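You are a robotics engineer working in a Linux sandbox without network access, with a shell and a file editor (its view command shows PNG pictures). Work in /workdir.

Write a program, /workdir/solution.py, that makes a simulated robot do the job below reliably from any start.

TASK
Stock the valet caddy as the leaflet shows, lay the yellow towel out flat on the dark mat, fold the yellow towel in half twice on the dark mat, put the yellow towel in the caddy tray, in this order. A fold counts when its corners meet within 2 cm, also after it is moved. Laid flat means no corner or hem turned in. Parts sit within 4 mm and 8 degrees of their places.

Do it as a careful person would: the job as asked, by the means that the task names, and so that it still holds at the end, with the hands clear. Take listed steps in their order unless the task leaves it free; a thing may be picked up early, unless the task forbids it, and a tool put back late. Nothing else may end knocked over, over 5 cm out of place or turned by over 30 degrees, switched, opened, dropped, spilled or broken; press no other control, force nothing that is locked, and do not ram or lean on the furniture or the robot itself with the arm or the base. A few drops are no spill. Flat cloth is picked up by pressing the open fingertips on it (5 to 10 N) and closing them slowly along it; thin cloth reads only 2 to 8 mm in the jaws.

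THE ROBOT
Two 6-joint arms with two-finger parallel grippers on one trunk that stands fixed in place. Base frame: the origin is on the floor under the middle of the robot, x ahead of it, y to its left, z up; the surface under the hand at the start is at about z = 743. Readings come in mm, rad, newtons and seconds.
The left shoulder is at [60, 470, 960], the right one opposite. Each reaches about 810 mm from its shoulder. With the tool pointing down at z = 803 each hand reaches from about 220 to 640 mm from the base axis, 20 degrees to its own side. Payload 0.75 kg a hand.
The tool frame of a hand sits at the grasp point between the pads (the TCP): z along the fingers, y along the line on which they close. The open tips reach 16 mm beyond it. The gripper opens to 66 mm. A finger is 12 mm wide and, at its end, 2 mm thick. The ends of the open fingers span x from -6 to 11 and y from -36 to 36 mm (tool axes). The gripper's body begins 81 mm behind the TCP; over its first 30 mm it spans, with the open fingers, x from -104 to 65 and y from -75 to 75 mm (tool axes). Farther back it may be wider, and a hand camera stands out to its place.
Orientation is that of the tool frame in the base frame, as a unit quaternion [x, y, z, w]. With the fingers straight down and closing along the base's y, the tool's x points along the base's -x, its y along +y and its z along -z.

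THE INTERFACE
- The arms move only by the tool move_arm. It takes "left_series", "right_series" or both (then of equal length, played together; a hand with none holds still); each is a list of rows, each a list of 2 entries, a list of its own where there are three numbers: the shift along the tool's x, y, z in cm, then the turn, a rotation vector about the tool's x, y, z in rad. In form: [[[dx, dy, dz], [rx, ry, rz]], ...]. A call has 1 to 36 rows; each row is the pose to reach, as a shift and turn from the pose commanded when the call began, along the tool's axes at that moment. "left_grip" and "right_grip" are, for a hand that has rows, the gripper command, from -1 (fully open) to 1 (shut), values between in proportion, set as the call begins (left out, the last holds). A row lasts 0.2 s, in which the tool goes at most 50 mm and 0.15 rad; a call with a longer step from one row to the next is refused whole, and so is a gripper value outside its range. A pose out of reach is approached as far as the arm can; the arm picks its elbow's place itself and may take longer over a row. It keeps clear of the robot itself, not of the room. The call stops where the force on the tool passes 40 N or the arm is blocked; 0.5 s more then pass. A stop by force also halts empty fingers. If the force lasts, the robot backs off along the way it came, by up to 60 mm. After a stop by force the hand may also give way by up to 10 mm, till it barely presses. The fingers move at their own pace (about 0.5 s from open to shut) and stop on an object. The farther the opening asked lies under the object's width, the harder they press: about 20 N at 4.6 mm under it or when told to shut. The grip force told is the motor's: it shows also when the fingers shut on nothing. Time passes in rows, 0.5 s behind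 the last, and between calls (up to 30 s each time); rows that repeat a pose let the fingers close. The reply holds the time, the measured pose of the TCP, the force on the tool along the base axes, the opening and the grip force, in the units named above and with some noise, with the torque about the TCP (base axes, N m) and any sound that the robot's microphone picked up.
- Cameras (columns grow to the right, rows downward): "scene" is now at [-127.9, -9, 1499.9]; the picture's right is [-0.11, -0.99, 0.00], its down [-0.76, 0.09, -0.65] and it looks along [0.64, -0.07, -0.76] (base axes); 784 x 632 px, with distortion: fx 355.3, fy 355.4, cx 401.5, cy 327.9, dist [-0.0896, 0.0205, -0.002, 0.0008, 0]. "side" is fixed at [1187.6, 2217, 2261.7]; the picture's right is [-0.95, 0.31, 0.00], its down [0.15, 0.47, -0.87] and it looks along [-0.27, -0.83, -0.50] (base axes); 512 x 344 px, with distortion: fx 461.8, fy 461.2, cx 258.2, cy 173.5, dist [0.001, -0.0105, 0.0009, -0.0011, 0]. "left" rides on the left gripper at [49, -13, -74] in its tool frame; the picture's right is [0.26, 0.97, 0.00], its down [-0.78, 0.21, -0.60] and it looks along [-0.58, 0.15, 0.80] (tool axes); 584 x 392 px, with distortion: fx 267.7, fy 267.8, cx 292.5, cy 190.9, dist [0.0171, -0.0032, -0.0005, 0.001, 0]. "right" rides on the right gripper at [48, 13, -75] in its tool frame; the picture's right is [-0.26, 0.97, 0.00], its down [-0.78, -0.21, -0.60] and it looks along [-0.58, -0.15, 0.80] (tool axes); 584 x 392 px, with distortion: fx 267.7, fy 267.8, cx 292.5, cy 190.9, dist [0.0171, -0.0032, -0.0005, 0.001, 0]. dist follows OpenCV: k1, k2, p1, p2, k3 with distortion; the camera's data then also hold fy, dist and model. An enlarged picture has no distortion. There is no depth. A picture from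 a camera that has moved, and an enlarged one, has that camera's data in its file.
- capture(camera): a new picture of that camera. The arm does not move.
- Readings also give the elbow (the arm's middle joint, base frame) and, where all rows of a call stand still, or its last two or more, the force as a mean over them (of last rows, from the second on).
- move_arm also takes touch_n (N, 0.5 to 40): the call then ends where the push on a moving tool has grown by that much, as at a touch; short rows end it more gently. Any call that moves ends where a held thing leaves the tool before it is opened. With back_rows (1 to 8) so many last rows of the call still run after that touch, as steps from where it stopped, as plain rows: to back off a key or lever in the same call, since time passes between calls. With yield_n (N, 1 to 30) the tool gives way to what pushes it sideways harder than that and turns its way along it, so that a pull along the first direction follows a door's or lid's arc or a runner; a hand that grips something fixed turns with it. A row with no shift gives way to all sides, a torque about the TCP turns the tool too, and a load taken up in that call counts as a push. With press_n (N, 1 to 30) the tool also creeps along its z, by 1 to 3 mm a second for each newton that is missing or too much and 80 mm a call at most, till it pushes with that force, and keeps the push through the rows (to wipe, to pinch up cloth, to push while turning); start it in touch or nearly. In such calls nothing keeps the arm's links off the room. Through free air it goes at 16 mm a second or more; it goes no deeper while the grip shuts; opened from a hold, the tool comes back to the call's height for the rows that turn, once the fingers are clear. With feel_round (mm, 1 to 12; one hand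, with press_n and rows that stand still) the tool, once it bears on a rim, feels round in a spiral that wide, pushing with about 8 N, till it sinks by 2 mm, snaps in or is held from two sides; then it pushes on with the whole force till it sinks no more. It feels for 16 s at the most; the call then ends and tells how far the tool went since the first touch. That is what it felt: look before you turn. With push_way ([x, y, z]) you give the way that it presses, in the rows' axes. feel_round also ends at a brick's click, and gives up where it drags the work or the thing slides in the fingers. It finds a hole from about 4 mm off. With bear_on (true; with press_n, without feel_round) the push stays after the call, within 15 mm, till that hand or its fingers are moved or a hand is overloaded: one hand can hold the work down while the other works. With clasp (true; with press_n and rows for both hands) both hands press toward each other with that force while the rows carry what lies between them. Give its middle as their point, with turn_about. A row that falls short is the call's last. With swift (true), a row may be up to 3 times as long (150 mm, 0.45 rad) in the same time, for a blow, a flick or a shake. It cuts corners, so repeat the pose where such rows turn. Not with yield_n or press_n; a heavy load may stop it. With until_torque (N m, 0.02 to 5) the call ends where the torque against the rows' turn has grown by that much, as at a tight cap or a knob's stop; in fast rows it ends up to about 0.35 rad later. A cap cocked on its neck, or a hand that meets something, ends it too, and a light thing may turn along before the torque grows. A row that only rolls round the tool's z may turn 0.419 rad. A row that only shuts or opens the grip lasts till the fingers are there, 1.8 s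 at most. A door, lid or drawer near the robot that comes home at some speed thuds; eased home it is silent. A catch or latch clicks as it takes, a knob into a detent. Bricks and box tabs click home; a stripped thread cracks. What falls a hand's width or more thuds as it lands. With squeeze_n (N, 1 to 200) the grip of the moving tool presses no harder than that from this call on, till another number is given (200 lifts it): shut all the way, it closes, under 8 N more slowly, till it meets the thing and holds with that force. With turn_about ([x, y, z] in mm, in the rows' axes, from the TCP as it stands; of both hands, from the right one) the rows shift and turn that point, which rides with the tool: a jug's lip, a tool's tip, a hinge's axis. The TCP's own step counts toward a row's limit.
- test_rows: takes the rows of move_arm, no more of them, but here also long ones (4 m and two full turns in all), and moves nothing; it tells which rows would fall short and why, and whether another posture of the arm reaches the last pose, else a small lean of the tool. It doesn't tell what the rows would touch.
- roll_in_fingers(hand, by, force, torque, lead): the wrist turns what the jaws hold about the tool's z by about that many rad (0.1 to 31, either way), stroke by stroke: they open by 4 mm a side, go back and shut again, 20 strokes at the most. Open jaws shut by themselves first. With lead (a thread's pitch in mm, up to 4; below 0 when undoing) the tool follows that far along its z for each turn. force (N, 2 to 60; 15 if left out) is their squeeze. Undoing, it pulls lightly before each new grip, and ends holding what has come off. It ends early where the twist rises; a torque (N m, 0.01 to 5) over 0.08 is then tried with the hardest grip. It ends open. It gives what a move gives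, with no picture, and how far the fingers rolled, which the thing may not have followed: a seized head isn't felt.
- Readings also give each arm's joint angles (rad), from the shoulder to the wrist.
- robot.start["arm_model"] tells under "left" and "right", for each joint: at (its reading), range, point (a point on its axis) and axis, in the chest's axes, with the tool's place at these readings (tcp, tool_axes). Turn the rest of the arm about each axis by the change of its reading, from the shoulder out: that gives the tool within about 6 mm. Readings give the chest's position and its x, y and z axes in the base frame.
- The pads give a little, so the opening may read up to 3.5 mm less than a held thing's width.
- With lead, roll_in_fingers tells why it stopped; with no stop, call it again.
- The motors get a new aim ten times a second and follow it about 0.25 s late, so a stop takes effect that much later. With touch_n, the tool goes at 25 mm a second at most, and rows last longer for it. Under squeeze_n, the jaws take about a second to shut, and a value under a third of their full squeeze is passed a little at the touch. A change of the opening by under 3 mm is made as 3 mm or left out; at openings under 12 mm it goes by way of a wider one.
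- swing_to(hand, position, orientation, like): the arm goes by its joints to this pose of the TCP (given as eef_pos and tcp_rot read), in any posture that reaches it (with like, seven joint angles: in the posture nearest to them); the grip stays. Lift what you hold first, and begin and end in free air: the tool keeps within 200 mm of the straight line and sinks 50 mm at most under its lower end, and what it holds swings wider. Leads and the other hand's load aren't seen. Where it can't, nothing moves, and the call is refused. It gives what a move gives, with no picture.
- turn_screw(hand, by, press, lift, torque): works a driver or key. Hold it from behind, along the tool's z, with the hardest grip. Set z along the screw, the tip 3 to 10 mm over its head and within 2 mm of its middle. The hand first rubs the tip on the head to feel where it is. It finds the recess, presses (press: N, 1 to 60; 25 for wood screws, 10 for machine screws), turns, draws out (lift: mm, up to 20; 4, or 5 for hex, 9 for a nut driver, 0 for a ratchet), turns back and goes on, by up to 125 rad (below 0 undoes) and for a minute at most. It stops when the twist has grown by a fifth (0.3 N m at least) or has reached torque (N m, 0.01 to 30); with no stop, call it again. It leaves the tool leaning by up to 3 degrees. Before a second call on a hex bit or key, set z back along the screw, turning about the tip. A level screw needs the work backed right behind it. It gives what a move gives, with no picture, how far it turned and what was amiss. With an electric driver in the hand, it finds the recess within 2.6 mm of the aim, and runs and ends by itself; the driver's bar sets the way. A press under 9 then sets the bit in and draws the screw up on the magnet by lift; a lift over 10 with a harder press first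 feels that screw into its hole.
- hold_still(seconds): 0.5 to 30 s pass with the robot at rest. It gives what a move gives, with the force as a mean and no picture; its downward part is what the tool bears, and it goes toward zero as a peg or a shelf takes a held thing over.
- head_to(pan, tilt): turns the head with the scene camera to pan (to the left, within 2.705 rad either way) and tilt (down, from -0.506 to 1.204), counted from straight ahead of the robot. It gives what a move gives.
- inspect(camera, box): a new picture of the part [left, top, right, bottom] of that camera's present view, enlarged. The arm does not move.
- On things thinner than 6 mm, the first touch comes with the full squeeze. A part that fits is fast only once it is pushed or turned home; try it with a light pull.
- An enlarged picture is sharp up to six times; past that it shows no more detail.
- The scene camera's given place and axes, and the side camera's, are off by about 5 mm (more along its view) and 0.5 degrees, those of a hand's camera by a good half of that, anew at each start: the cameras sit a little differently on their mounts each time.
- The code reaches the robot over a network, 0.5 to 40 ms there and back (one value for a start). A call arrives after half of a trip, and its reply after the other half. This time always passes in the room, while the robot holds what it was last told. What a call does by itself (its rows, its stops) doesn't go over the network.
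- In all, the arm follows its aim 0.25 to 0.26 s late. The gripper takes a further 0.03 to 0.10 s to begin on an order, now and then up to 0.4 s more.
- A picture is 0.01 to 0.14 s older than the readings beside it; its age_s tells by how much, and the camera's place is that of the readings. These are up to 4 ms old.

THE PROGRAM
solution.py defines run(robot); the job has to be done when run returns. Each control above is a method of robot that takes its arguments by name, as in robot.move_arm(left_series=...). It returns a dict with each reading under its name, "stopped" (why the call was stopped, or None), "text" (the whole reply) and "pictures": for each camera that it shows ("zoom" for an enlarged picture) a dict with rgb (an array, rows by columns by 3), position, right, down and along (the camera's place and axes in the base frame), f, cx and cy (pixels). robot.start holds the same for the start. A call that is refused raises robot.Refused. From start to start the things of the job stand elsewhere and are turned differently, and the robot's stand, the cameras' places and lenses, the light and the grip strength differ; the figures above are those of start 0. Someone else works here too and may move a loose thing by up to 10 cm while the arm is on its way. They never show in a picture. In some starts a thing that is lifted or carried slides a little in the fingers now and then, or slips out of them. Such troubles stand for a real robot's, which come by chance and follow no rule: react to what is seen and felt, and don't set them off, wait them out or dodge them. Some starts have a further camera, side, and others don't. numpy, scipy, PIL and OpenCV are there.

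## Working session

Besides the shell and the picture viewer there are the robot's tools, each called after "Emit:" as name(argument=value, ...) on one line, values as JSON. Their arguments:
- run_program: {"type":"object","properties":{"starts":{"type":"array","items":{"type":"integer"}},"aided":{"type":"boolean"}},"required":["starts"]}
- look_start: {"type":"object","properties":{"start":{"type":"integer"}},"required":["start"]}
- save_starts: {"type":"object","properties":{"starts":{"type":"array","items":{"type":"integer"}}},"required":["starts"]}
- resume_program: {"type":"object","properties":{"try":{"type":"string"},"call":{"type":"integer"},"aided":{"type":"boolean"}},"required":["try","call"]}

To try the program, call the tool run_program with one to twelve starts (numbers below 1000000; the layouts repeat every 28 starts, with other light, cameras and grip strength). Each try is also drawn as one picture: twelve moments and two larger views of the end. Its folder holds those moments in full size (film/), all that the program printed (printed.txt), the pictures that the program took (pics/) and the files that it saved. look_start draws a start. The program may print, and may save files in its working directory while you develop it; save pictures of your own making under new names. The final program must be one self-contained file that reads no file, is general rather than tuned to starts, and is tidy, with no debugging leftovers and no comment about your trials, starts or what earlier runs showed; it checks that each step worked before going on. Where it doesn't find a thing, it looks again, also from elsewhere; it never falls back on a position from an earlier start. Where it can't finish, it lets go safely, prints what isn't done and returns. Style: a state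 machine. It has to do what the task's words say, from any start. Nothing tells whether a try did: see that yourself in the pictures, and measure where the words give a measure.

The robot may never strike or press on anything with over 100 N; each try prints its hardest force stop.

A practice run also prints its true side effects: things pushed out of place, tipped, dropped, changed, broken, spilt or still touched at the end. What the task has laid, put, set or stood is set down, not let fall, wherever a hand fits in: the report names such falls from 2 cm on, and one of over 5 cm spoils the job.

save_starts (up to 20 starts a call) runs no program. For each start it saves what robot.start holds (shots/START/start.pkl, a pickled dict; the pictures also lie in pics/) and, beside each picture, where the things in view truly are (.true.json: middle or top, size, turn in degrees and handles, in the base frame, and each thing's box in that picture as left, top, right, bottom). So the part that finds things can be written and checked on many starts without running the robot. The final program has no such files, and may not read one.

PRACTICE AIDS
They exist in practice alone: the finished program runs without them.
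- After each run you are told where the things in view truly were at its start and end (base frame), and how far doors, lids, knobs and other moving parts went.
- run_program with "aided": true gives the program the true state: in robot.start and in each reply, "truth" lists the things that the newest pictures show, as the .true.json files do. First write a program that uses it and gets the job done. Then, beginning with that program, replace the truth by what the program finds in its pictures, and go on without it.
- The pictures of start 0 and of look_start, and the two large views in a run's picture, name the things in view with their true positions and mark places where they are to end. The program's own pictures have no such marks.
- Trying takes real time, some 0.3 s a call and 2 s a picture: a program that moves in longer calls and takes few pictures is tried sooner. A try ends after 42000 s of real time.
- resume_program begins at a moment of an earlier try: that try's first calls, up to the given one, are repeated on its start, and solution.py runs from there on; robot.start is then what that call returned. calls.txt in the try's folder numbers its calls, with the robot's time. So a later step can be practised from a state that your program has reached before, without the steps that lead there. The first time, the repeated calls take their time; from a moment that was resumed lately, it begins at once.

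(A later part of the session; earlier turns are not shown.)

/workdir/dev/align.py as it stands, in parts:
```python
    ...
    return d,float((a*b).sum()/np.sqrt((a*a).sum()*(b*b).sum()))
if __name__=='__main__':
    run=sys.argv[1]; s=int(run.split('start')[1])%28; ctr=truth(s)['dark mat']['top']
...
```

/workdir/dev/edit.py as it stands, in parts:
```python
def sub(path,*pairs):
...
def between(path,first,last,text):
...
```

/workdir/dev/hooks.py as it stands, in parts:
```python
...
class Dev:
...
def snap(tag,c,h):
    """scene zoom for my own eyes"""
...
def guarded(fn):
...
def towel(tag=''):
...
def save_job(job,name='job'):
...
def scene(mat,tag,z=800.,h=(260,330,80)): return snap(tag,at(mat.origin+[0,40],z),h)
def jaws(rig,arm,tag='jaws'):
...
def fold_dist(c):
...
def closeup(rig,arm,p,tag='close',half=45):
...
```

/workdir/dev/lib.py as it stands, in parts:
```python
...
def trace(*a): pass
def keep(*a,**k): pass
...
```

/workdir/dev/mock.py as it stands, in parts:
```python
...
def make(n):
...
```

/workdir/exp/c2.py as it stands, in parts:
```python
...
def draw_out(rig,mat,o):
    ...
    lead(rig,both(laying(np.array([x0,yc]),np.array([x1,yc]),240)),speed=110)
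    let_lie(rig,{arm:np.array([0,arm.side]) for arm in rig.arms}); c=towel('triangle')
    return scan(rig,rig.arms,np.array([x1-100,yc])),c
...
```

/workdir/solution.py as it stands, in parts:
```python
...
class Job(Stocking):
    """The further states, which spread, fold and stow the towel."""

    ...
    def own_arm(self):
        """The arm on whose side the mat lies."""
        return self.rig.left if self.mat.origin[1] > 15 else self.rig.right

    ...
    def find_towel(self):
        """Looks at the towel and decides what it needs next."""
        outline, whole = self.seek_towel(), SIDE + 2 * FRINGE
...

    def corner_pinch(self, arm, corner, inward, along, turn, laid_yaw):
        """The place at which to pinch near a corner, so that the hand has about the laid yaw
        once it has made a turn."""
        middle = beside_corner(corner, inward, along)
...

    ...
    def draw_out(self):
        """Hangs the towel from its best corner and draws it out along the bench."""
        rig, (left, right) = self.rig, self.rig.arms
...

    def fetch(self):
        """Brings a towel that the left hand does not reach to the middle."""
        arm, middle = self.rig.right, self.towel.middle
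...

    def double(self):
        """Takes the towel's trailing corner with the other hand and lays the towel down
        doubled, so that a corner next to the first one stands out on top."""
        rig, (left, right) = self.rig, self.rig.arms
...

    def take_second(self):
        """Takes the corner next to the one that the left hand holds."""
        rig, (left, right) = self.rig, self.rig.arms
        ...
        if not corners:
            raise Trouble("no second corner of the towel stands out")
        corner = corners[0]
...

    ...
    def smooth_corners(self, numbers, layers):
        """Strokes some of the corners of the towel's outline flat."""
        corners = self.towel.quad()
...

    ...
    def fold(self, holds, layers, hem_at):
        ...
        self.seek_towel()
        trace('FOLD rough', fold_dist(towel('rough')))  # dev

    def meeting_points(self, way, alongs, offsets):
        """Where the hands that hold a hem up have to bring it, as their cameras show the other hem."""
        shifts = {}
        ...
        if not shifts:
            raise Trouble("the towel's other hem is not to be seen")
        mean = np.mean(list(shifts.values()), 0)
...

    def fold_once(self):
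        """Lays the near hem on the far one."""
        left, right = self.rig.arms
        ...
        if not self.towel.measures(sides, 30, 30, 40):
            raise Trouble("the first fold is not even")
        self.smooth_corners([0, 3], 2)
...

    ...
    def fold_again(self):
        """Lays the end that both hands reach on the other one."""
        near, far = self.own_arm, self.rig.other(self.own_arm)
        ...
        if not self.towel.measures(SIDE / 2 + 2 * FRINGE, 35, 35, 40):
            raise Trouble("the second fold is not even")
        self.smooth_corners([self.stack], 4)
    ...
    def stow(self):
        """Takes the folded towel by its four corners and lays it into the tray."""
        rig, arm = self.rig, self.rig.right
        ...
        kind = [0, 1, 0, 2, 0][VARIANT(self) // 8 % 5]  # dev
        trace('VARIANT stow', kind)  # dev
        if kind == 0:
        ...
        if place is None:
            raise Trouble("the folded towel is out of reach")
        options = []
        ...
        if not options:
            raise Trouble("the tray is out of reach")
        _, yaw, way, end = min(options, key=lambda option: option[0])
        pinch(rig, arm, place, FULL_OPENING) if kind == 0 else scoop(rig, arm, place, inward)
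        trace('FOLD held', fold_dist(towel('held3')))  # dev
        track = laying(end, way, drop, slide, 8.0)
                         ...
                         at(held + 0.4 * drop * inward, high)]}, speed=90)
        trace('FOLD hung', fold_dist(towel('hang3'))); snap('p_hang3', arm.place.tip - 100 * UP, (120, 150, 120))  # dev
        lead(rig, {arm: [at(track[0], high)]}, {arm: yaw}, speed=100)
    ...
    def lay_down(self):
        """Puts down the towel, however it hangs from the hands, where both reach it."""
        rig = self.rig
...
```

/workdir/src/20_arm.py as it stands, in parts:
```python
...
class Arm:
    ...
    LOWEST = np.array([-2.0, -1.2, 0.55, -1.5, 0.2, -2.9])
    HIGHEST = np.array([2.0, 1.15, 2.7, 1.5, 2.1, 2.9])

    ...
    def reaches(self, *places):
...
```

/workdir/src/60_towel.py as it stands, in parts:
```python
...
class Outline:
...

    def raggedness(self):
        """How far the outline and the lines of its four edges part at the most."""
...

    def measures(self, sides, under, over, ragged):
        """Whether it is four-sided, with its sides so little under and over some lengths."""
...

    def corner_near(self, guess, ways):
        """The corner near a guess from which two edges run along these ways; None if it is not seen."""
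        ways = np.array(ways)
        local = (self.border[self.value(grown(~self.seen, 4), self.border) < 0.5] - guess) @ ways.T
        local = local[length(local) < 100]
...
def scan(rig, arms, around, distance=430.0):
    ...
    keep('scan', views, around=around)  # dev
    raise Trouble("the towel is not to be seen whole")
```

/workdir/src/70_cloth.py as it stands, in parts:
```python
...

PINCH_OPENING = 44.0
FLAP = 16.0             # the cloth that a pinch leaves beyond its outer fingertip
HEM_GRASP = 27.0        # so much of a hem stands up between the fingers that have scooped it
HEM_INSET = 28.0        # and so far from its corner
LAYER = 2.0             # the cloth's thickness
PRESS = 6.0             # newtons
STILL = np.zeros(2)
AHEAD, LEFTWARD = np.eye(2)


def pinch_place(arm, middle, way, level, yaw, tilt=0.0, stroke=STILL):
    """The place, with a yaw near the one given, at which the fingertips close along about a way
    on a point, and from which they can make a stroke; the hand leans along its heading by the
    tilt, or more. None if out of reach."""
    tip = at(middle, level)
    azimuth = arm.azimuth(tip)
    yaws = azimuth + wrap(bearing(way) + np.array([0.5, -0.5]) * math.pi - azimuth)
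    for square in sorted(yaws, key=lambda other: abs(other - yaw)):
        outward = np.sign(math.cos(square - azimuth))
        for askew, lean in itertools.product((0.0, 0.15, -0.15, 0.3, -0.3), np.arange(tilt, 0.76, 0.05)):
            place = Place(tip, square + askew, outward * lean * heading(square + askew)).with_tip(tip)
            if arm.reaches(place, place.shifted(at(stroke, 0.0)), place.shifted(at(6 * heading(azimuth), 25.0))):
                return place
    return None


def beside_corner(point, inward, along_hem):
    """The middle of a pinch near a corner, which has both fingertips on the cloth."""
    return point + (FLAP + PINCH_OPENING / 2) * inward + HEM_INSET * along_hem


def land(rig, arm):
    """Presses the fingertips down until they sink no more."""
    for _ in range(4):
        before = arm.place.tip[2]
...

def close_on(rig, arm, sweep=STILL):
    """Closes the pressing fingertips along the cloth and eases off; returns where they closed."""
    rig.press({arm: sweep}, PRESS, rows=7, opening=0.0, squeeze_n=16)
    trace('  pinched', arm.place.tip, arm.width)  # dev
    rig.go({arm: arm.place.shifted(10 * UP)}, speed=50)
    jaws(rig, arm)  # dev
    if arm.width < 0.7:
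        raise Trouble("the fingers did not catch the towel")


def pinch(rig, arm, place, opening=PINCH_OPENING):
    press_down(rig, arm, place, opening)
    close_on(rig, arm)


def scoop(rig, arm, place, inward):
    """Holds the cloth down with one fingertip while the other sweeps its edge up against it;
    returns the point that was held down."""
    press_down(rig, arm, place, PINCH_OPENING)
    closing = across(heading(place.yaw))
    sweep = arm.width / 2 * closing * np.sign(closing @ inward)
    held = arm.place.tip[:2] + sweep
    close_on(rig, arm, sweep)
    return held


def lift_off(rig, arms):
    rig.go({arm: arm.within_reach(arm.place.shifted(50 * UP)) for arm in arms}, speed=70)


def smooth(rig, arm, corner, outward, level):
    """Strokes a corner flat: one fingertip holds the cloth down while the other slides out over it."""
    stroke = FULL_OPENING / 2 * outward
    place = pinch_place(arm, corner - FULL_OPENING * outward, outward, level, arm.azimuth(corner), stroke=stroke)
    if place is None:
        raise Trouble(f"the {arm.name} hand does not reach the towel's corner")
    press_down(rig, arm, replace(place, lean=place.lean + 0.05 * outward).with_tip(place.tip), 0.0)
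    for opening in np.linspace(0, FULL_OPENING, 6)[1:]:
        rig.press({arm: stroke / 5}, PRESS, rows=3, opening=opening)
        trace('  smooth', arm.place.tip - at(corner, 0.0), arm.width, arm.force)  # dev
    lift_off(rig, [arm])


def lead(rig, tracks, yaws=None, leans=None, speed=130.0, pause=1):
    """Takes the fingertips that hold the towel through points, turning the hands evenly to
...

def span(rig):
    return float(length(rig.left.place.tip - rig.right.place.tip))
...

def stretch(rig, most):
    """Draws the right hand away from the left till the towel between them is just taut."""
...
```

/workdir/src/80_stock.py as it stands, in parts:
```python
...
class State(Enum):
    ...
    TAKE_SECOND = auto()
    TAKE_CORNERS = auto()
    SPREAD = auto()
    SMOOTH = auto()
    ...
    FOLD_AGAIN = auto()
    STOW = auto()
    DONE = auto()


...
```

View /workdir/view/a.png

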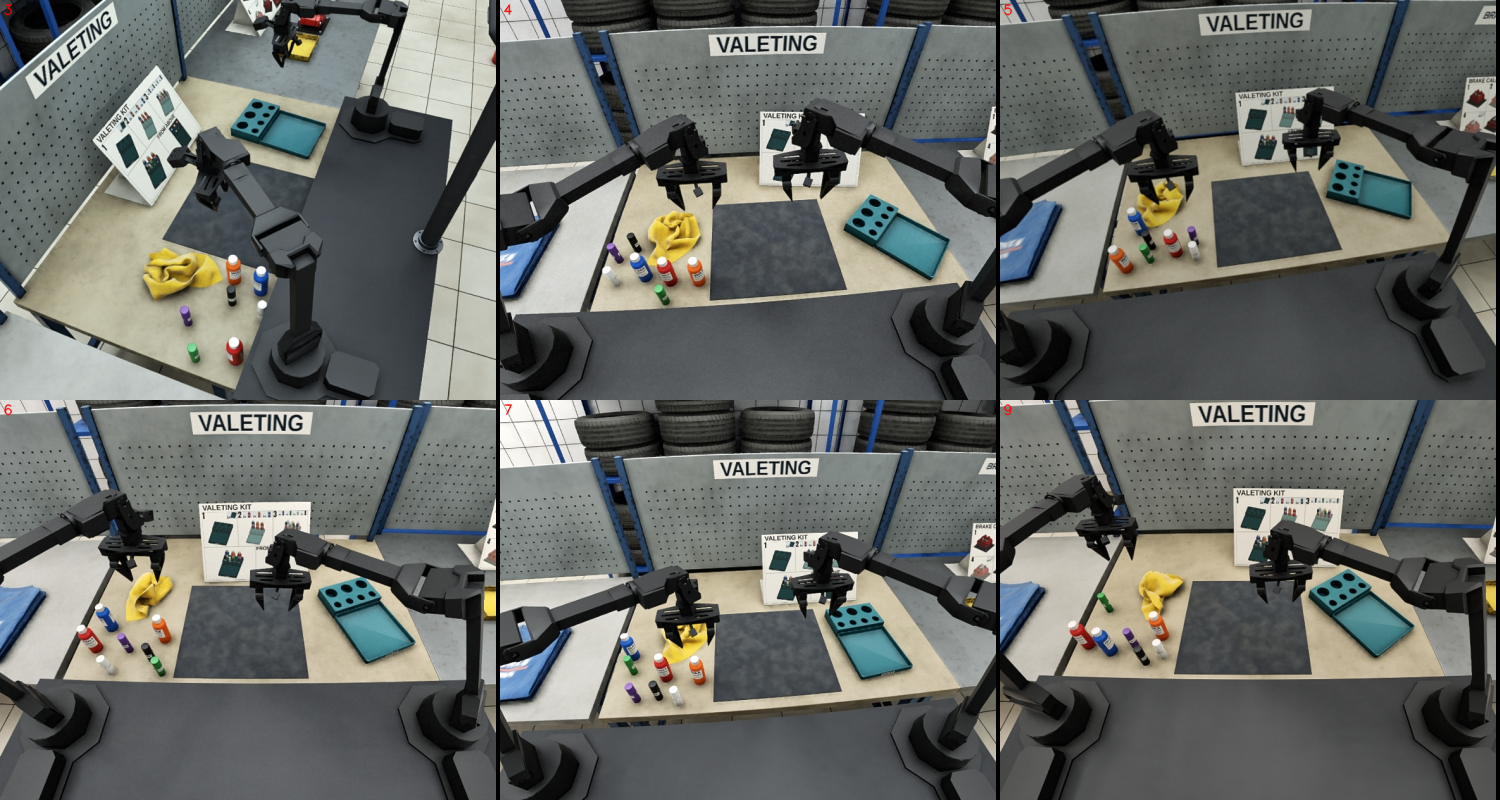

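```bash
cd /workdir && cp -r src src_046 && cd dev && python3 - <<'E'
from edit import *
sub('../src/20_arm.py',("HIGHEST = np.array([2.0, 1.15,","HIGHEST = np.array([2.0, 1.05,"))
# ---- outline
between('../src/60_towel.py','    def raggedness(self):','    def measures(self','''    def raggedness(self, numbers=(0, 1, 2, 3), within=math.inf):
        """How far the outline and the lines of its four edges part at the most, within some
        distance of some of its corners."""
        corners = self.quad()
        ideal = np.linspace(corners, np.roll(corners, 1, 0), 160).reshape(-1, 2)
        gaps = length(ideal[:, None] - self.border)
        near = length(np.vstack([ideal, self.border])[:, None] - corners[list(numbers)]).min(1) < within
        return float(np.r_[gaps.min(1), gaps.min(0)][near].max())

    def hem(self, first, second):
        """Two of its corners, measured each by itself, and the way from the edge between them inward."""
        quad = self.quad()
        along = unit(quad[second] - quad[first])
        inward = across(along) * np.sign((quad.mean(0) - quad[first]) @ across(along))
        corners = [self.corner_near(quad[first], [inward, along]), self.corner_near(quad[second], [inward, -along])]
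        if any(corner is None for corner in corners):
            raise Trouble("a corner of the towel is not to be seen")
        return corners, inward

''')
sub('../src/60_towel.py',
('''    def corner_near(self, guess, ways):''','''    def edge_points(self):
        """The points of the border at which the towel was seen to end."""
        return self.border[self.value(grown(~self.seen, 4), self.border) < 0.5]

    def corner_near(self, guess, ways):'''),
("(self.border[self.value(grown(~self.seen, 4), self.border) < 0.5] - guess) @ ways.T","(self.edge_points() - guess) @ ways.T"))
# ---- cloth
p='../src/70_cloth.py'
between(p,'PINCH_OPENING = 44.0','def beside_corner','''PINCH_OPENING = 44.0
SCOOP_OPENING = 38.0
FLAP = 16.0             # the cloth that a pinch leaves beyond its outer fingertip
HEM_GRASP = 26.0        # so much of a hem is between the fingers that have scooped it up
HEM_INSET = 26.0        # and so far from its corner
LAYER = 1.9             # the cloth's thickness
PRESS = 6.0             # newtons
STILL = np.zeros(2)
AHEAD, LEFTWARD = np.eye(2)


def pinch_place(arm, middle, way, level, yaw, tilt=0.0, stroke=STILL, dip=0.0):
    """The place, with a yaw near the one given, at which the fingertips close along about a way
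    on a point, and from which they can make a stroke. The hand leans along its heading by the
    tilt, or more, and along the way by the dip. None if out of reach."""
    azimuth = arm.azimuth(middle)
    yaws = azimuth + wrap(bearing(way) + np.array([0.5, -0.5]) * math.pi - azimuth)
    for square in sorted(yaws, key=lambda other: abs(other - yaw)):
        outward = np.sign(math.cos(square - azimuth))
        for askew, lean in itertools.product((0.0, 0.15, -0.15, 0.3, -0.3), np.arange(tilt, 0.76, 0.05)):
            ahead = heading(square + askew)
            place = Place(np.zeros(3), square + askew, outward * lean * ahead + dip * (way @ across(ahead)) * across(ahead))
            place = standing_on(place, at(middle, level))
            if arm.reaches(place, place.shifted(at(stroke, 0.0)), place.shifted(at(6 * heading(azimuth), 25.0))):
                return place
    return None


def standing_on(place, point):
    """A place shifted so that the fingertips stand on a point with their lower corners."""
    return place.with_tip(point + 8 * abs(place.axes[2, 0]) * UP)


''')
between(p,'def close_on(','def lift_off','''def close_on(rig, arm, sweep=STILL):
    """Closes the pressing fingertips along the cloth and eases off."""
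    rig.press({arm: sweep}, PRESS, rows=7, opening=0.0, squeeze_n=16)
    trace('  pinched', arm.place.tip, arm.width)  # dev
    rig.go({arm: arm.place.shifted(10 * UP)}, speed=50)
    jaws(rig, arm)  # dev


def holds(arm, layers=1):
    """Whether a loop of so many layers is between the fingers."""
    return arm.width > 2.3 * layers - 1.4


def pinch(rig, arm, place, opening=PINCH_OPENING):
    """Pinches up the top layer of cloth; tells whether it was caught."""
    press_down(rig, arm, place, opening)
    close_on(rig, arm)
    return holds(arm)


def scoop_place(arm, held, inward, level, layers, yaw, tilt=0.0, grasp=HEM_GRASP):
    """The place at which one fingertip stands on some layers of cloth and the other beside them."""
    middle = held - (grasp + SCOOP_OPENING - HEM_GRASP) / 2 * inward
    return pinch_place(arm, middle, inward, level + layers * LAYER / 2, yaw, tilt, held - middle,
                       dip=(layers - 0.5) * LAYER / (grasp + 1))


def scoop(rig, arm, place, inward, grasp=HEM_GRASP):
    """Holds the cloth down with one fingertip while the other sweeps its edge up against it;
    returns the point that was held down."""
    press_down(rig, arm, place, grasp + SCOOP_OPENING - HEM_GRASP)
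    closing = arm.place.axes[:2, 1]
    sweep = arm.width / 2 * closing * np.sign(closing @ inward)
    held = arm.place.tip[:2] + sweep
    close_on(rig, arm, 1.2 * sweep)
    trace('  scooped', held, arm.place.tip[:2] - held, arm.width)  # dev
    return held


''')
between(p,'def smooth(','def lead(','''def smooth(rig, arm, corner, outward, level):
    """Strokes a corner flat: one fingertip holds the cloth down while the other slides out over it."""
    stroke = FULL_OPENING / 2 * outward
    place = pinch_place(arm, corner - FULL_OPENING * outward, outward, level, arm.azimuth(corner), stroke=stroke, dip=0.04)
    press_down(rig, arm, place, 0.0)
    for opening in np.linspace(0, FULL_OPENING, 6)[1:]:
        rig.press({arm: stroke / 5}, PRESS, rows=3, opening=opening)
        trace('  smooth', arm.place.tip - at(corner, 0.0), arm.width, arm.force)  # dev
    lift_off(rig, [arm])


''')
between(p,'def lead(','def span(','''def lead(rig, tracks, yaws=None, tilts=None, speed=130.0, pause=1):
    """Takes the fingertips that hold the towel through points, turning the hands evenly to
    their last yaws and tilts, and leaning them further only where their reach asks it."""
    tracks = {arm: np.vstack([arm.place.tip, points]) for arm, points in tracks.items()}
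    legs = np.max([length(np.diff(points, axis=0)) for points in tracks.values()], 0) + 1e-3
    marks = np.r_[0, np.cumsum(legs)]
    stops = np.concatenate([np.linspace(a, b, math.ceil((b - a) / (0.2 * speed)) + 1)[1:]
                            for a, b in zip(marks, marks[1:])])
    paths = {arm: [] for arm in tracks}
    for arm, points in tracks.items():
        start, tilt = arm.place, (tilts or {}).get(arm, 0.0)
        turn, extra = (yaws or {}).get(arm, start.yaw) - start.yaw, start.lean - tilt * heading(start.yaw)
        for share in stops / marks[-1]:
            tip = np.array([np.interp(share * marks[-1], marks, column) for column in points.T])
            yaw = start.yaw + share * turn
            place = Place(tip, yaw, tilt * heading(yaw) + (1 - share) * extra).with_tip(tip)
            paths[arm].append(arm.within_reach(place).with_tip(tip))
    rig.go(paths, speed=1.5 * speed, pause=pause)
    if any(arm.width < 0.5 for arm in tracks):
        raise Trouble("the towel slipped out of the fingers")


def unpinch(rig, outwards):
    """Lands the pinches, which hang low over the bench, backward so that their flaps trail
    outward; then opens the pressing fingers, which draws the pinched loops flat again."""
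    paths = {}
    for arm, way in outwards.items():
        here = arm.place
        spot = here.tip[:2] - 12 * way
        place = pinch_place(arm, spot, across(heading(here.yaw)), CLOTH_Z + 6, here.yaw)
        paths[arm] = place if place and abs(place.yaw - here.yaw) < 1 else here.with_tip(at(spot, CLOTH_Z + 6))
    rig.go(paths, speed=50, pause=1)
    for arm in outwards:
        land(rig, arm)
    for opening, slide in ((0.0, 18), (16.0, 9), (32.0, 9), (PINCH_OPENING + 6, 9)):
        rig.press({arm: slide * way for arm, way in outwards.items()}, PRESS, rows=4, opening=opening)
        trace('  unpinch', *[arm.place.tip for arm in outwards])  # dev
    lift_off(rig, outwards)


def let_lie(rig, outwards):
    """Opens the hands and draws each up and outward off the towel."""
    rig.stay(list(outwards), 3, opening=SCOOP_OPENING)
    rig.go({arm: arm.within_reach(arm.place.shifted(at(20 * way, 45.0))) for arm, way in outwards.items()}, speed=60)


''')
sub(p,('''def stretch(rig, most):''','''def hoist(rig, inward, goal, turn, tilts=None):
    """Lifts a hem that both hands hold till the towel hangs free, and turns it on the way to a point."""
    width, way = span(rig) - 1, bearing(rig.left.place.tip - rig.right.place.tip)
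    lifted = at(between_hands(rig) + 50 * inward, goal[2])
    lead(rig, abreast(rig, [lifted], width, heading(way)), tilts=tilts, speed=110)
    shares = np.linspace(0, 1, 7)[1:]
    lead(rig, abreast(rig, lifted + shares[:, None] * (goal - lifted), width, heading(way + shares * (math.pi / 2 - way % (2 * math.pi) if way < -2 else math.pi / 2 - way))),
         {arm: arm.place.yaw + turn for arm in rig.arms}, tilts, speed=100, pause=3)


def stretch(rig, most):'''),
("heading(way + shares * (math.pi / 2 - way % (2 * math.pi) if way < -2 else math.pi / 2 - way))),","ways),"),
("    shares = np.linspace(0, 1, 7)[1:]\n","    shares = np.linspace(0, 1, 7)[1:]\n    ways = heading(way + shares * wrap(math.pi / 2 - way))\n"))
sub('../src/80_stock.py',("    TAKE_CORNERS = auto()\n","    OPEN_OUT = auto()\n"),("    STOW = auto()\n","    STOW = auto()\n    CHECK_TRAY = auto()\n"))
E
cat > ../src/90_towel_job.py <<'E'
EASY_REACH = np.array([400.0, 0.0])         # both hands reach all of a towel that lies here
FOLDED_X = 305.0                            # the near edge of the folded towel
WHOLE, HALF = SIDE + 2 * FRINGE, SIDE / 2 + 2 * FRINGE
FAR_LEFT, NEAR_LEFT, NEAR_RIGHT, FAR_RIGHT = range(4)


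@dataclass
class Hold:
    """By which corner a hand is to take a hem, and with what yaw and tilt."""
    corner: int
    yaw: float
    tilt: float = 0.0


class Job(Stocking):
    """The further states, which spread, fold and stow the towel."""

    def __init__(self, robot):
        super().__init__(robot)
        self.towel = None       # its outline as last seen
        self.left_at = None     # where it was last put down
        self.let_go_at = None   # where a hand last gave it up
        self.turns = {}         # for each hand that holds a corner, the yaw at which to lay it
        self.spreads = 0        # how often it has been spread since it was opened out
        self.smoothed = False

    @property
    def own_arm(self):
        """The arm on whose side the mat lies."""
        return self.rig.left if self.mat.origin[1] > 15 else self.rig.right

    def on_mat_near(self, spot, size=SIDE):
        """The point nearest to a spot at which a square of cloth lies well on the mat."""
        play = MAT_HALF - size / 2 - 16
        return np.clip(spot, self.mat.origin - play, self.mat.origin + play)

    def on_mat(self, outline):
        return bool(np.all(np.abs(self.mat.local(outline.border)) < MAT_HALF + FRINGE))

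    def seek_towel(self):
        spots = [self.left_at] * (self.left_at is not None) + list(self.mat.world([[100, 370], [0, 0], [0, -400]]))
        for spot in spots:
            self.towel = scan(self.rig, self.rig.arms, spot, 430 if self.towel else 330)
            if len(self.towel.border):
                self.left_at = self.towel.middle
                return self.towel
        raise Trouble("the towel is not to be seen")

    def find_towel(self):
        """Looks at the towel and decides what it needs next."""
        outline = self.seek_towel()
        towel('scan')  # dev
        if abs(outline.box()[0].yaw) > 0.5 or not outline.measures(WHOLE, 90, 25, 90):
            return State.DRAW_OUT
        if self.on_mat(outline) and length(outline.middle - self.on_mat_near(EASY_REACH)) < 40:
            if self.spreads and not self.smoothed: return State.SMOOTH  # dev
            if outline.measures(WHOLE, 14, 10, 10) and (self.spreads >= 2 or VARIANT(self) % 2):
                return State.FOLD_ONCE
            if self.spreads >= 2 and outline.measures(WHOLE, 30, 15, 30): return State.FOLD_ONCE  # dev
        return State.SPREAD if self.spreads < 3 and self.best_hem() else State.DRAW_OUT

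    def corner_pinch(self, arm, corner, inward, along, turn, laid_yaw):
        """The place at which to pinch near a corner, so that the hand has about the laid yaw
        once it has made a turn."""
        middle = beside_corner(corner, inward, along)
        return pinch_place(arm, middle, inward, self.level_at(middle) + 1.5, laid_yaw - turn)

    def draw_out(self):
        """Hangs the towel from its best corner and draws it out along the bench."""
        rig, (left, right) = self.rig, self.rig.arms
        inner = self.towel.middle if self.let_go_at is None else self.let_go_at
        for corner in sorted(self.towel.corners(), key=lambda corner: corner.flaw - length(corner.point - inner) / 40):
            along, inward = sorted(corner.ways, key=lambda way: way @ across(corner.inward))
            turn = wrap(-math.pi / 4 - bearing(inward))
            place = self.corner_pinch(left, corner.point, inward, along, turn, -0.7 * math.pi)
            if place and clearance(place, PINCH_OPENING, self.standing()) > 0:
                break
        else:
            return self.fetch()
        trace('corner', corner.point, corner.flaw, corner.parts, corner.runs, place.yaw, turn)  # dev
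        rig.rest(right)
        self.let_go_at = place.tip[:2]
        if not pinch(rig, left, place):
            raise Trouble("the fingers did not catch the towel")
        drop = math.sqrt(2) * SIDE - 40
        start = np.array([max(self.mat.origin[0] - 120, 325), max(self.mat.origin[1] - 170, -160)])
        yaw = min(place.yaw + turn + 2 * math.pi * np.arange(-1, 2), key=lambda yaw: abs(yaw + 0.7))
        self.left_at, self.let_go_at = np.array([start[0], 180.0]), None
        lead(rig, {left: [at(place.tip[:2] + 50 * corner.inward, MAT_Z + drop + 25)]}, speed=160)
        lead(rig, {left: [at(start, MAT_Z + drop + 25)]}, {left: yaw}, pause=4)
        lead(rig, {left: [[start[0], y, MAT_Z + z] for y, z in ((start[1] + 100, drop - 40), (290, 50), (350, 25))]})
        towel('kite')  # dev
        return State.DOUBLE

    def fetch(self):
        """Brings a towel that the left hand does not reach to the middle."""
        arm, middle = self.rig.right, self.towel.middle
        self.rig.rest(self.rig.left)
        places = [pinch_place(arm, middle, across(heading(yaw)), CLOTH_Z + 8, yaw)
                  for yaw in arm.azimuth(middle) + np.arange(-2.4, 2.5, 0.4)]
        if not pinch(self.rig, arm, max(filter(None, places), default=None,
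                                        key=lambda place: clearance(place, PINCH_OPENING, self.standing()))):
            raise Trouble("the fingers did not catch the towel")
        self.lay_down([arm])
        return State.FIND_TOWEL

    def double(self):
        """Takes the towel's trailing corner with the other hand and lays the towel down
        doubled, so that a corner next to the first one stands out on top."""
        rig, (left, right) = self.rig, self.rig.arms
        held = left.place.tip[:2]
        outline = glance(rig, right, held - 1.15 * SIDE * LEFTWARD)
        tip = outline.border[length(outline.border - held).argmax()]
        near = outline.border[length(outline.border - tip) < 80]
        inward = unit(unit(near - tip).sum(0))
        trace('tip', tip, length(tip - held), inward, [(c.point, c.flaw, c.runs) for c in outline.corners()[:1]])  # dev
        if length(tip - held) < 1.05 * SIDE:
            raise Trouble("the towel is not held by a corner")
        for middle, way in ((tip + 56 * inward - 13 * across(inward), inward), (tip + 35 * inward, across(inward))):
            if pinch(rig, right, pinch_place(right, middle, way, self.level_at(middle) + 1.5, 0.3)):
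                break
        else:
            raise Trouble("the fingers did not catch the towel")
        drop, width = 0.72 * SIDE, span(rig) - 2
        end = np.array([DECK_X + drop + 125, max(self.mat.origin[1] + 55, -90)])
        track = laying(end, AHEAD, drop, 70.0, 24.0)
        lifted = at(between_hands(rig) - 50 * LEFTWARD, track[0, 2])
        self.left_at = end - 80 * AHEAD
        lead(rig, abreast(rig, [lifted, track[0] + [45, 10, 0]], width),
             {right: right.place.yaw + wrap(math.pi / 2 - bearing(inward))})
        width = stretch(rig, 365.0)
        lead(rig, abreast(rig, track[:1], width), pause=3)
        towel('hang1')  # dev
        lead(rig, abreast(rig, track[1:], width), speed=110)
        unpinch(rig, {right: -LEFTWARD})
        towel('triangle')  # dev
        return State.TAKE_SECOND

    def take_second(self):
        """Takes the corner next to the one that the left hand holds."""
        rig, (left, right) = self.rig, self.rig.arms
        held = left.place.tip[:2]
        outline = glance(rig, right, held - [0.65 * SIDE, 0.65 * SIDE])
        corners = [corner for corner in outline.corners() if 0.72 < length(corner.point - held) / SIDE < 1.06]
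        trace('second', [(c.point, c.flaw, c.runs, length(c.point - held)) for c in corners[:2]])  # dev
        if not corners or corners[0].flaw > 8:
            raise Trouble("no second corner of the towel stands out")
        corner = corners[0]
        along, inward = sorted(corner.ways, key=lambda way: -way @ (held - corner.point))
        turn = -bearing(inward)
        place = self.corner_pinch(right, corner.point, inward, along, turn, math.pi / 2)
        if not pinch(rig, right, place):
            raise Trouble("the fingers did not catch the towel")
        self.turns = {left: left.place.yaw + math.pi / 4, right: place.yaw + turn}
        return State.OPEN_OUT

    def open_out(self):
        """Lifts the towel by the two corners and lays it out where both hands reach its far hem."""
        rig, middle = self.rig, EASY_REACH
        track = laying(middle - (SIDE / 2 - 54) * AHEAD, -AHEAD, SIDE - 60, 60.0, 22.0)
        top, width = track[0, 2], min(span(rig), SIDE - 2 * HEM_INSET - 20)
        way = unit((rig.left.place.tip - rig.right.place.tip)[:2])
        self.left_at, self.spreads, self.smoothed = middle, 0, False
        lead(rig, abreast(rig, [at(between_hands(rig) + 60 * AHEAD, top)], width, way))
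        lead(rig, abreast(rig, [at(middle, top)], width), self.turns)
        width = stretch(rig, SIDE - HEM_INSET)
        lead(rig, abreast(rig, track[:1], width), pause=4)
        towel('hang2')  # dev
        lead(rig, abreast(rig, track[1:], width), speed=110)
        towel('laid2'); trace('span', span(rig), width)  # dev
        unpinch(rig, {arm: -AHEAD + 0.2 * arm.side * LEFTWARD for arm in rig.arms})
        return State.FIND_TOWEL

    def scoop_places(self, holds, layers):
        """For each hand its corner and the place at which to scoop the hem up, and the way inward."""
        corners, inward = self.towel.hem(*(hold.corner for hold in holds.values()))
        plan = {}
        for (arm, hold), corner, other in zip(holds.items(), corners, corners[::-1]):
            held = corner + (FRINGE + HEM_GRASP) * inward + HEM_INSET * unit(other - corner)
            plan[arm] = corner, scoop_place(arm, held, inward, self.level_at(held), layers, hold.yaw, hold.tilt)
        return plan, inward

    def take_hem(self, holds, layers):
        """Scoops a hem up near its corners. Returns the way from it into the towel, and how far
        each hand holds it from its corner, along that way and to the left of it."""
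        rig, offsets = self.rig, {}
        for arm in rig.arms:
            rig.rest(arm)
        for arm, hold in holds.items():
            for deeper in (0.0, 0.5, 1.0):
                plan, inward = self.scoop_places(holds, layers + deeper)
                corner, place = plan[arm]
                offsets[arm] = Frame(corner, bearing(inward)).local(scoop(rig, arm, place, inward))
                if has_cloth(arm, layers if hold.corner in (NEAR_LEFT, NEAR_RIGHT) else 1):
                    break
                let_lie(rig, {arm: -inward})
            else:
                raise Trouble("the fingers did not catch the towel's hem")
        return inward, offsets

    def best_hem(self):
        """The holds for the near or the far hem, whichever lies better; None if neither will do."""
        options = []
        for numbers, side in (((NEAR_LEFT, NEAR_RIGHT), 1), ((FAR_LEFT, FAR_RIGHT), 3)):
            holds = {arm: Hold(number, -arm.side * math.pi / 2) for arm, number in zip(self.rig.arms, numbers)}
            flaw = self.towel.raggedness(numbers, SIDE / 2) + abs(self.towel.sides()[side] - WHOLE) / 2
            flaw += 10 * (side == 1 and self.spreads == 0)      # this one has just been pinched
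            trace('hem', side, flaw)  # dev
            with suppress(Trouble):
                if flaw < 35 and all(place for _, place in self.scoop_places(holds, 1)[0].values()):
                    options.append((flaw, holds))
        return min(options, key=lambda option: option[0])[1] if options else None

    def spread(self):
        """Lifts the towel by its better hem and lays it out flat on the mat."""
        rig, middle = self.rig, self.on_mat_near(EASY_REACH)
        inward, _ = self.take_hem(self.best_hem(), 1)
        way = -np.sign(inward[0]) * AHEAD
        track = laying(middle + (SIDE / 2 - HEM_GRASP) * way, way, SIDE - HEM_GRASP, 50.0, 10.0)
        track[:, 0] = track[:, 0].clip(DECK_X + 35, 640)
        self.left_at, self.spreads, self.smoothed = middle, self.spreads + 1, False
        self.way = way  # dev
        hoist(rig, inward, at([EASY_REACH[0], middle[1]], track[0, 2]), wrap(bearing(-way) - bearing(inward)))
        width = stretch(rig, SIDE - HEM_INSET)
        lead(rig, abreast(rig, track[:1], width), pause=4)
        towel('hang3'); trace('span', span(rig), width); scene(self.mat, 'p_hang', 900., (200, 220, 150))  # dev
        lead(rig, abreast(rig, track[1:], width), speed=110)
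        towel('laid3'); trace('tips', *[arm.place.tip for arm in rig.arms], *[arm.place.lean for arm in rig.arms])  # dev
        let_lie(rig, {arm: way for arm in rig.arms})
        return State.FIND_TOWEL

    def smooth_corners(self, numbers, layers):
        """Strokes some of the corners of the towel's outline flat."""
        corners = self.towel.quad()
        for corner in corners[numbers]:
            outward = unit(np.sign(corner - corners.mean(0)))
            arm = self.rig.left if outward[1] > 0 else self.rig.right
            self.rig.rest(self.rig.other(arm))
            closeup(self.rig, arm, at(corner - 25 * outward, CLOTH_Z), 'rough')  # dev
            smooth(self.rig, arm, corner, outward, MAT_Z + layers * LAYER)
            closeup(self.rig, arm, at(corner - 25 * outward, CLOTH_Z), 'smooth')  # dev

    def smooth(self):
        self.smoothed = True
        self.smooth_corners([FAR_LEFT, FAR_RIGHT] if self.way[0] > 0 else [NEAR_LEFT, NEAR_RIGHT], 1)
        return State.FIND_TOWEL

    def fold(self, holds, layers, y):
        """Lifts the towel by a hem, lays its lower half down away from the robot, and comes
        back to lay the held hem on the other one."""
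        rig, hem, drop = self.rig, np.array([FOLDED_X, y]), SIDE - HEM_GRASP
        inward, offsets = self.take_hem(holds, layers)
        tilts = {arm: hold.tilt for arm, hold in holds.items()}
        track = laying(hem + (drop + 22) * AHEAD, AHEAD, drop, 70.0, 0.0)[:5]
        track[4] = at(hem + SIDE / 2 * AHEAD, MAT_Z + drop - SIDE / 2)
        self.left_at = hem + SIDE / 4 * AHEAD
        hoist(rig, inward, track[0] + [30 * layers, 0, 0], -bearing(inward), tilts)
        width = stretch(rig, SIDE - HEM_INSET) if layers == 1 else span(rig)
        lead(rig, abreast(rig, track[:1], width), tilts=tilts, speed=60, pause=3)
        trace('FOLD hung', fold_dist(towel('hangf')), span(rig), *offsets.values()); snap('p_hangf', track[0] - 140 * UP, (60, 190, 160))  # dev
        lead(rig, abreast(rig, track[1:], width), tilts=tilts, speed=90, pause=3)
        towel('drawn'); snap('p_drawn', at(self.left_at, 790.), (120, 190, 50))  # dev
        goals = self.meeting_points(offsets, width)
        heights = {arm: MAT_Z + 5 + 2 * layers * LAYER + 8 * math.sin(tilt) for arm, tilt in tilts.items()}
        lead(rig, {arm: [at(goal + 14 * AHEAD, heights[arm] + 14), at(goal, heights[arm] + 4)] for arm, goal in goals.items()},
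             tilts=tilts, speed=70, pause=2)
        for _ in range(2):
            rig.go({arm: arm.place.with_tip(at(goal, heights[arm])) for arm, goal in goals.items()}, speed=30, pause=2)
            trace('  placed', *[arm.place.tip - at(goal, heights[arm]) for arm, goal in goals.items()])  # dev
        towel('placed'); trace('tips', *[arm.place.tip for arm in holds], *[arm.place.lean for arm in holds])  # dev
        for arm in holds: jaws(rig, arm)  # dev
        let_lie(rig, {arm: -AHEAD for arm in holds})
        rig.go({arm: arm.within_reach(arm.place.at_height(HOVER_Z).shifted(at(60 * arm.side * LEFTWARD, 0.0))) for arm in holds})
        rig.rest(self.own_arm)
        self.seek_towel()
        trace('FOLD rough', fold_dist(towel('rough')))  # dev

    def meeting_points(self, offsets, width):
        """Where the hands that hold a hem up have to bring it, as their cameras show the other hem."""
        rig = self.rig
        guesses = {arm: arm.place.tip[:2] - [SIDE / 2, offset[1]] for arm, offset in offsets.items()}
        middle = np.mean(list(guesses.values()), 0)
        views = [rig.look(arm) for arm in rig.arms]
        keep('scan', views, around=middle)  # dev
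        outline = Outline(views, middle, 260)
        corners = {arm: outline.corner_near(guess, [AHEAD, -arm.side * LEFTWARD]) for arm, guess in guesses.items()}
        shifts = {arm: corner - guesses[arm] for arm, corner in corners.items() if corner is not None}
        trace('  meet', *[(arm.name, shift) for arm, shift in shifts.items()])  # dev
        if not shifts:
            raise Trouble("the towel's other hem is not to be seen")
        shift = np.mean(list(shifts.values()), 0)
        points = outline.edge_points()
        edge = fit_line(points[np.all(np.abs(points - middle - shift) < [15, width / 2 + 10], 1)])
        for arm in guesses.keys() - shifts.keys():
            corners[arm] = crossing(edge, (guesses[arm] + shift, AHEAD))
        left, right = (corners[arm] + offsets[arm] for arm in rig.arms)
        excess = max(length(left - right) - width, 0.0) / 2 * LEFTWARD
        return {rig.left: left - excess, rig.right: right + excess}

    def fold_once(self):
        """Lays the near hem on the far one."""
        left, right = self.rig.arms
        y = self.on_mat_near(EASY_REACH + 65 * self.own_arm.side * LEFTWARD)[1]
        self.fold({left: Hold(NEAR_LEFT, math.pi / 2), right: Hold(NEAR_RIGHT, -math.pi / 2)}, 1, y)
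        sides = np.tile([HALF, WHOLE], 2)
        if not self.towel.measures(sides, 30, 30, 40):
            raise Trouble("the first fold is not even")
        if VARIANT(self) // 2 % 2: trace('FOLD1', fold_dist(towel('fold1'))); return State.FOLD_AGAIN  # dev
        self.smooth_corners([NEAR_LEFT, NEAR_RIGHT], 2)
        self.seek_towel().measures(sides, 25, 25, 25)
        trace('FOLD1', fold_dist(towel('fold1')))  # dev
        return State.FOLD_AGAIN

    @property
    def stack(self):
        """The corner of the folded towel at which its own four corners lie."""
        return NEAR_LEFT if self.own_arm is self.rig.left else NEAR_RIGHT

    def fold_again(self):
        """Lays the end that both hands reach on the other one."""
        near, far = self.own_arm, self.rig.other(self.own_arm)
        numbers = (NEAR_RIGHT, FAR_RIGHT) if near is self.rig.left else (NEAR_LEFT, FAR_LEFT)
        y = self.on_mat_near(EASY_REACH, SIDE / 2 + 20)[1]
        self.fold({near: Hold(numbers[0], 0.0, 0.65), far: Hold(numbers[1], 0.0)}, 2, y)
        if not self.towel.measures(HALF, 35, 35, 40):
            raise Trouble("the second fold is not even")
        self.smooth_corners([self.stack], 4)
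        self.seek_towel().measures(HALF, 35, 35, 35)
        trace('FOLD2', fold_dist(towel('fold2')))  # dev
        return State.STOW

    def tray_landing(self, place, held, inward, drop):
        """The yaw, the way and the last point with which the right hand lays the folded towel
        squarely into the tray, if it takes it at a place."""
        arm, options = self.rig.right, []
        packet = Frame(self.towel.quad().mean(0), self.towel.box()[0].yaw)
        for quarters in range(-6, 7):
            laid = Frame(self.caddy.world(TRAY_MIDDLE), self.caddy.yaw + quarters * math.pi / 2)
            end, turn = laid.world(packet.local(held)), laid.yaw - packet.yaw
            way = -heading(bearing(inward) + turn)
            last = Place(at(end, TRAY_Z + TIP + 10), place.yaw + turn)
            if (way @ across(heading(self.caddy.yaw)) < 0 and arm.reaches(last, last.shifted(at(-drop * way, drop)))
                    and clearance(last, SCOOP_OPENING, self.standing()) > 0):
                options.append((abs(last.yaw - arm.azimuth(end)), last.yaw, way, end))
        if not options:
            raise Trouble("the tray is out of reach")
        return min(options, key=lambda option: option[0])[1:]

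    def stow(self):
        """Takes the folded towel by its four corners and lays it into the tray."""
        rig, arm = self.rig, self.rig.right
        rig.rest(rig.left)
        self.locate_caddy()
        corner = self.towel.hem(self.stack, NEAR_LEFT + NEAR_RIGHT - self.stack)[0][0]
        inward = unit(self.towel.quad().mean(0) - corner)
        kind = VARIANT(self) // 4 % 3  # dev
        trace('VARIANT stow', kind)  # dev
        if kind == 0:
            held = corner + 25 * inward
            place = pinch_place(arm, held, across(inward), MAT_Z, bearing(inward))
        else:
            grasp = 40.0 if kind == 1 else 52.0
            held = corner + (grasp + 4) * inward
            place = scoop_place(arm, held, inward, MAT_Z, 4, arm.azimuth(held), grasp=grasp)
        if place is None:
            raise Trouble("the folded towel is out of reach")
        drop = math.sqrt(2) * SIDE / 2 - length(held - corner)
        yaw, way, end = self.tray_landing(place, held, inward, drop)
        pinch(rig, arm, place, FULL_OPENING) if kind == 0 else scoop(rig, arm, place, inward, grasp)
        trace('FOLD held', fold_dist(towel('held3')), arm.width)  # dev
        track = laying(end, way, drop, 0.0, 14.0)
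        high = HOLE_Z + BOTTLE.height + drop + 20
        self.left_at = self.caddy.world(TRAY_MIDDLE)
        lead(rig, {arm: [at(held + 25 * inward, MAT_Z + 0.5 * drop), at(held + 0.4 * drop * inward, MAT_Z + drop),
                         at(held + 0.4 * drop * inward, high)]}, speed=90)
        trace('FOLD hung', fold_dist(towel('hang4')), arm.width); snap('p_hang3', arm.place.tip - 100 * UP, (120, 150, 120))  # dev
        lead(rig, {arm: [at(track[0], high)]}, {arm: yaw}, speed=100)
        lead(rig, {arm: track[:1]}, pause=3)
        snap('p_over', at(self.caddy.world(TRAY_MIDDLE), 830.0), (120, 120, 100))  # dev
        lead(rig, {arm: track[1:]}, speed=70)
        trace('FOLD in', fold_dist(towel('in')))  # dev
        let_lie(rig, {arm: 0.3 * way})
        return State.CHECK_TRAY

    def check_tray(self):
        rig = self.rig
        self.towel = scan(rig, [rig.right], self.left_at, 330)
        c = towel('tray'); trace('TRAY', self.caddy.local(c) - TRAY_MIDDLE, fold_dist(c)); closeup(rig, rig.right, c.mean(0), 'tray')  # dev
        rig.rest(rig.right)
        if not self.towel.measures(HALF, 35, 35, 35):
            raise Trouble("the towel does not lie folded in the tray")
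        return State.DONE

    def lay_down(self, holders):
        """Puts down the towel, however it hangs from the hands, where both reach it."""
        rig, drop = self.rig, SIDE if len(holders) == 2 else 1.3 * SIDE
        for arm in set(rig.arms) - set(holders):
            rig.rest(arm)
        width = min(span(rig), SIDE - 2 * HEM_INSET) * (len(holders) - 1)
        track = np.array([at(EASY_REACH + [x, 0], MAT_Z + z) for x, z in ((170, drop + 30), (150, 0.8 * drop), (-110, 15))])
        self.left_at, self.let_go_at = EASY_REACH, track[-1, :2]
        lead(rig, {arm: [at(arm.place.tip, track[0, 2]), *abreast(rig, track, width)[arm]] for arm in holders})
        let_lie(rig, {arm: -AHEAD for arm in holders})

    def let_go(self):
        """Puts down whatever the hands hold."""
        super().let_go()
        holders = [arm for arm in self.rig.arms if 0.5 < arm.width < 20]
        if any(arm.place.tip[2] > MAT_Z + 45 for arm in holders):
            self.lay_down(holders)
        elif holders:
            self.let_go_at = holders[0].place.tip[:2]
            let_lie(self.rig, {arm: STILL for arm in holders})
E
sed -i 's/^def holds(arm, layers=1):/def has_cloth(arm, layers=1):/; s/    return holds(arm)/    return has_cloth(arm)/' ../src/70_cloth.py
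cat > ../exp/full.py <<'E'
def VARIANT(job): return (int(abs(job.rig.left.offsets[0]) * 1e7) + 5 * getattr(job, 'cycle', 0)) % 120
BUDGET = 4300
def run_job(job, state):
    job.cycle = 0
    while True:
        try:
            if state is State.DONE: job.cycle += 1; state = State.FIND_TOWEL
            if _time.time() - Dev.cur.t0 > BUDGET - 900 * (state is State.DRAW_OUT) and state.value < State.FOLD_AGAIN.value: return
            trace('==', state.name)
            if job.caddy: save_job(job)
            state = getattr(job, state.name.lower())()
        except Exception as trouble:
            trace('TROUBLE' if isinstance(trouble, Trouble) else 'CRASH', trouble if isinstance(trouble, Trouble) else _tb.format_exc()[-700:].replace('\n', ' '))
            job.failures[state] += 1
            if sum(job.failures.values()) > 12: return
            try: job.let_go()
            except Trouble as t: trace('TROUBLE letting go', t); job.rig.stay(job.rig.arms, 3, opening=40.)
            if state.value >= State.FOLD_ONCE.value: job.cycle += 1
            if state.value >= State.FIND_TOWEL.value or job.failures[State.FIND_PARTS] >= 2:
                state = State.FIND_TOWEL; job.feet = {}
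            elif state in (State.HAND_OVER, State.SEAT_PART, State.CHECK_STOCK):
                state = State.FIND_CADDY
def main(robot): run_job(Job(robot),State.CALIBRATE)
run=guarded(main)
E
cat > dry2.py <<'E'
"""dry2.py [-v] [-f] layouts.. : kinematic dry run of the towel states (-f: from the flat towel on)"""
from mock import *
import lib,traceback
g=vars(lib); nop=lambda *a,**k:None
g.update(towel=lambda *a:np.zeros((4,3)),scene=nop,jaws=nop,snap=nop,closeup=nop,fold_dist=nop,trace=lambda *a:print(*a) if '-v' in sys.argv else None,has_cloth=lambda *a:True)
def rect(c,w,h,a=0.): return Frame(np.array(c,float),a).world(np.array([[1,1],[-1,1],[-1,-1],[1,-1]])*[w/2,h/2])
def dry(n):
    var=int(os.environ.get('VAR',4*(n%3))); g['VARIANT']=lambda j:var; off=np.array(eval(os.environ.get('OFF','0,0')),float)
    job=make(n); rig=job.rig; L,R=rig.arms; job.locate_caddy=lambda *a:rig.rest(R)
    mp=job.meeting_points
    def meet(offsets,width):
        h=between_hands(rig); rig.polys=[rect(h-[77,0]+off,160,span(rig)+52)]
        return mp(offsets,width)
    job.meeting_points=meet
    st=State.FIND_TOWEL; c=job.mat.world([110,370]); rig.polys=[c+np.array([[-160,0],[-60,-100],[80,-70],[80,70],[-60,100]])]; seq=[]
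    spot=job.on_mat_near(EASY_REACH)
    if '-f' in sys.argv: rig.polys=[rect(spot+off,320,320)]; job.left_at=spot; job.towel=1; job.spreads=2; job.smoothed=True
    try:
        while st is not State.DONE and len(seq)<24:
            rig.state=st.name; rig.taut=268
            if st is State.DOUBLE: h=L.place.tip[:2]; rig.polys=[h+np.array([[0,0],[-90,-290],[0,-380],[90,-290]])]; rig.taut=330
            if st is State.TAKE_SECOND: h=L.place.tip[:2]; rig.polys=[h+np.array([[0,0],[-215,-215],[0,-430]])]
            if st is State.OPEN_OUT: rig.polys=[rect(EASY_REACH+off+[8,0],304,320)]
            if st is State.SPREAD: rig.polys=[rect(spot+off,320,320)]
            if st is State.CHECK_TRAY: rig.polys=[rect(job.caddy.world(TRAY_MIDDLE),160,160,job.caddy.yaw)]
            seq.append(st.name); st=getattr(job,st.name.lower())()
        print(n,LAYOUTS[n][0],var,'ok',len(seq),round(rig.maxlean,2))
    except Exception as e:
        tb=traceback.extract_tb(sys.exc_info()[2]); print(n,LAYOUTS[n][0],var,seq[-1],repr(e)[:150],[(f.name,f.lineno) for f in tb[1:5]])
    for k,v in rig.worst.items():
        if v[0]<{'hands':6,'deck':5,'parts':15}[k[0]]: print('    ',k,v)
    sys.stdout.flush(); return job
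if __name__=='__main__':
    for n in [int(a) for a in sys.argv[1:] if a.isdigit()]: dry(n)
E
nproc; time (echo 0 5 1 4 6 19 3 22 | xargs -n1 -P4 python3 dry2.py)
```

```text
2
5 [485.0, -160.0] 8 SPREAD Trouble('the left hand does not reach [589.  17. 769.]') [('spread', 227), ('lead', 134), ('within_reach', 143)]
1 [435.0, -60.0] 4 FOLD_AGAIN Trouble('the right hand does not reach the towel') [('fold_again', 324), ('fold', 252), ('take_hem', 193), ('scoop', 94)]
4 [435.0, -110.0] 4 ok 18 1.15
0 [485.0, -110.0] 0 ok 18 1.25
6 [435.0, 40.0] 0 FOLD_AGAIN Trouble('the left hand does not reach the towel') [('fold_again', 324), ('fold', 252), ('take_hem', 193), ('scoop', 94)]
19 [435.0, -10.0] 4 FOLD_AGAIN Trouble('the right hand does not reach the towel') [('fold_again', 324), ('fold', 252), ('take_hem', 193), ('scoop', 94)]
3 [385.0, -10.0] 0 FOLD_AGAIN Trouble('the right hand does not reach the towel') [('fold_again', 324), ('fold', 252), ('take_hem', 193), ('scoop', 94)]
22 [385.0, 40.0] 4 FOLD_AGAIN Trouble('the left hand does not reach the towel') [('fold_again', 324), ('fold', 252), ('take_hem', 193), ('scoop', 94)]
real	0m59.555s
user	1m46.884s
sys	0m7.062s
```

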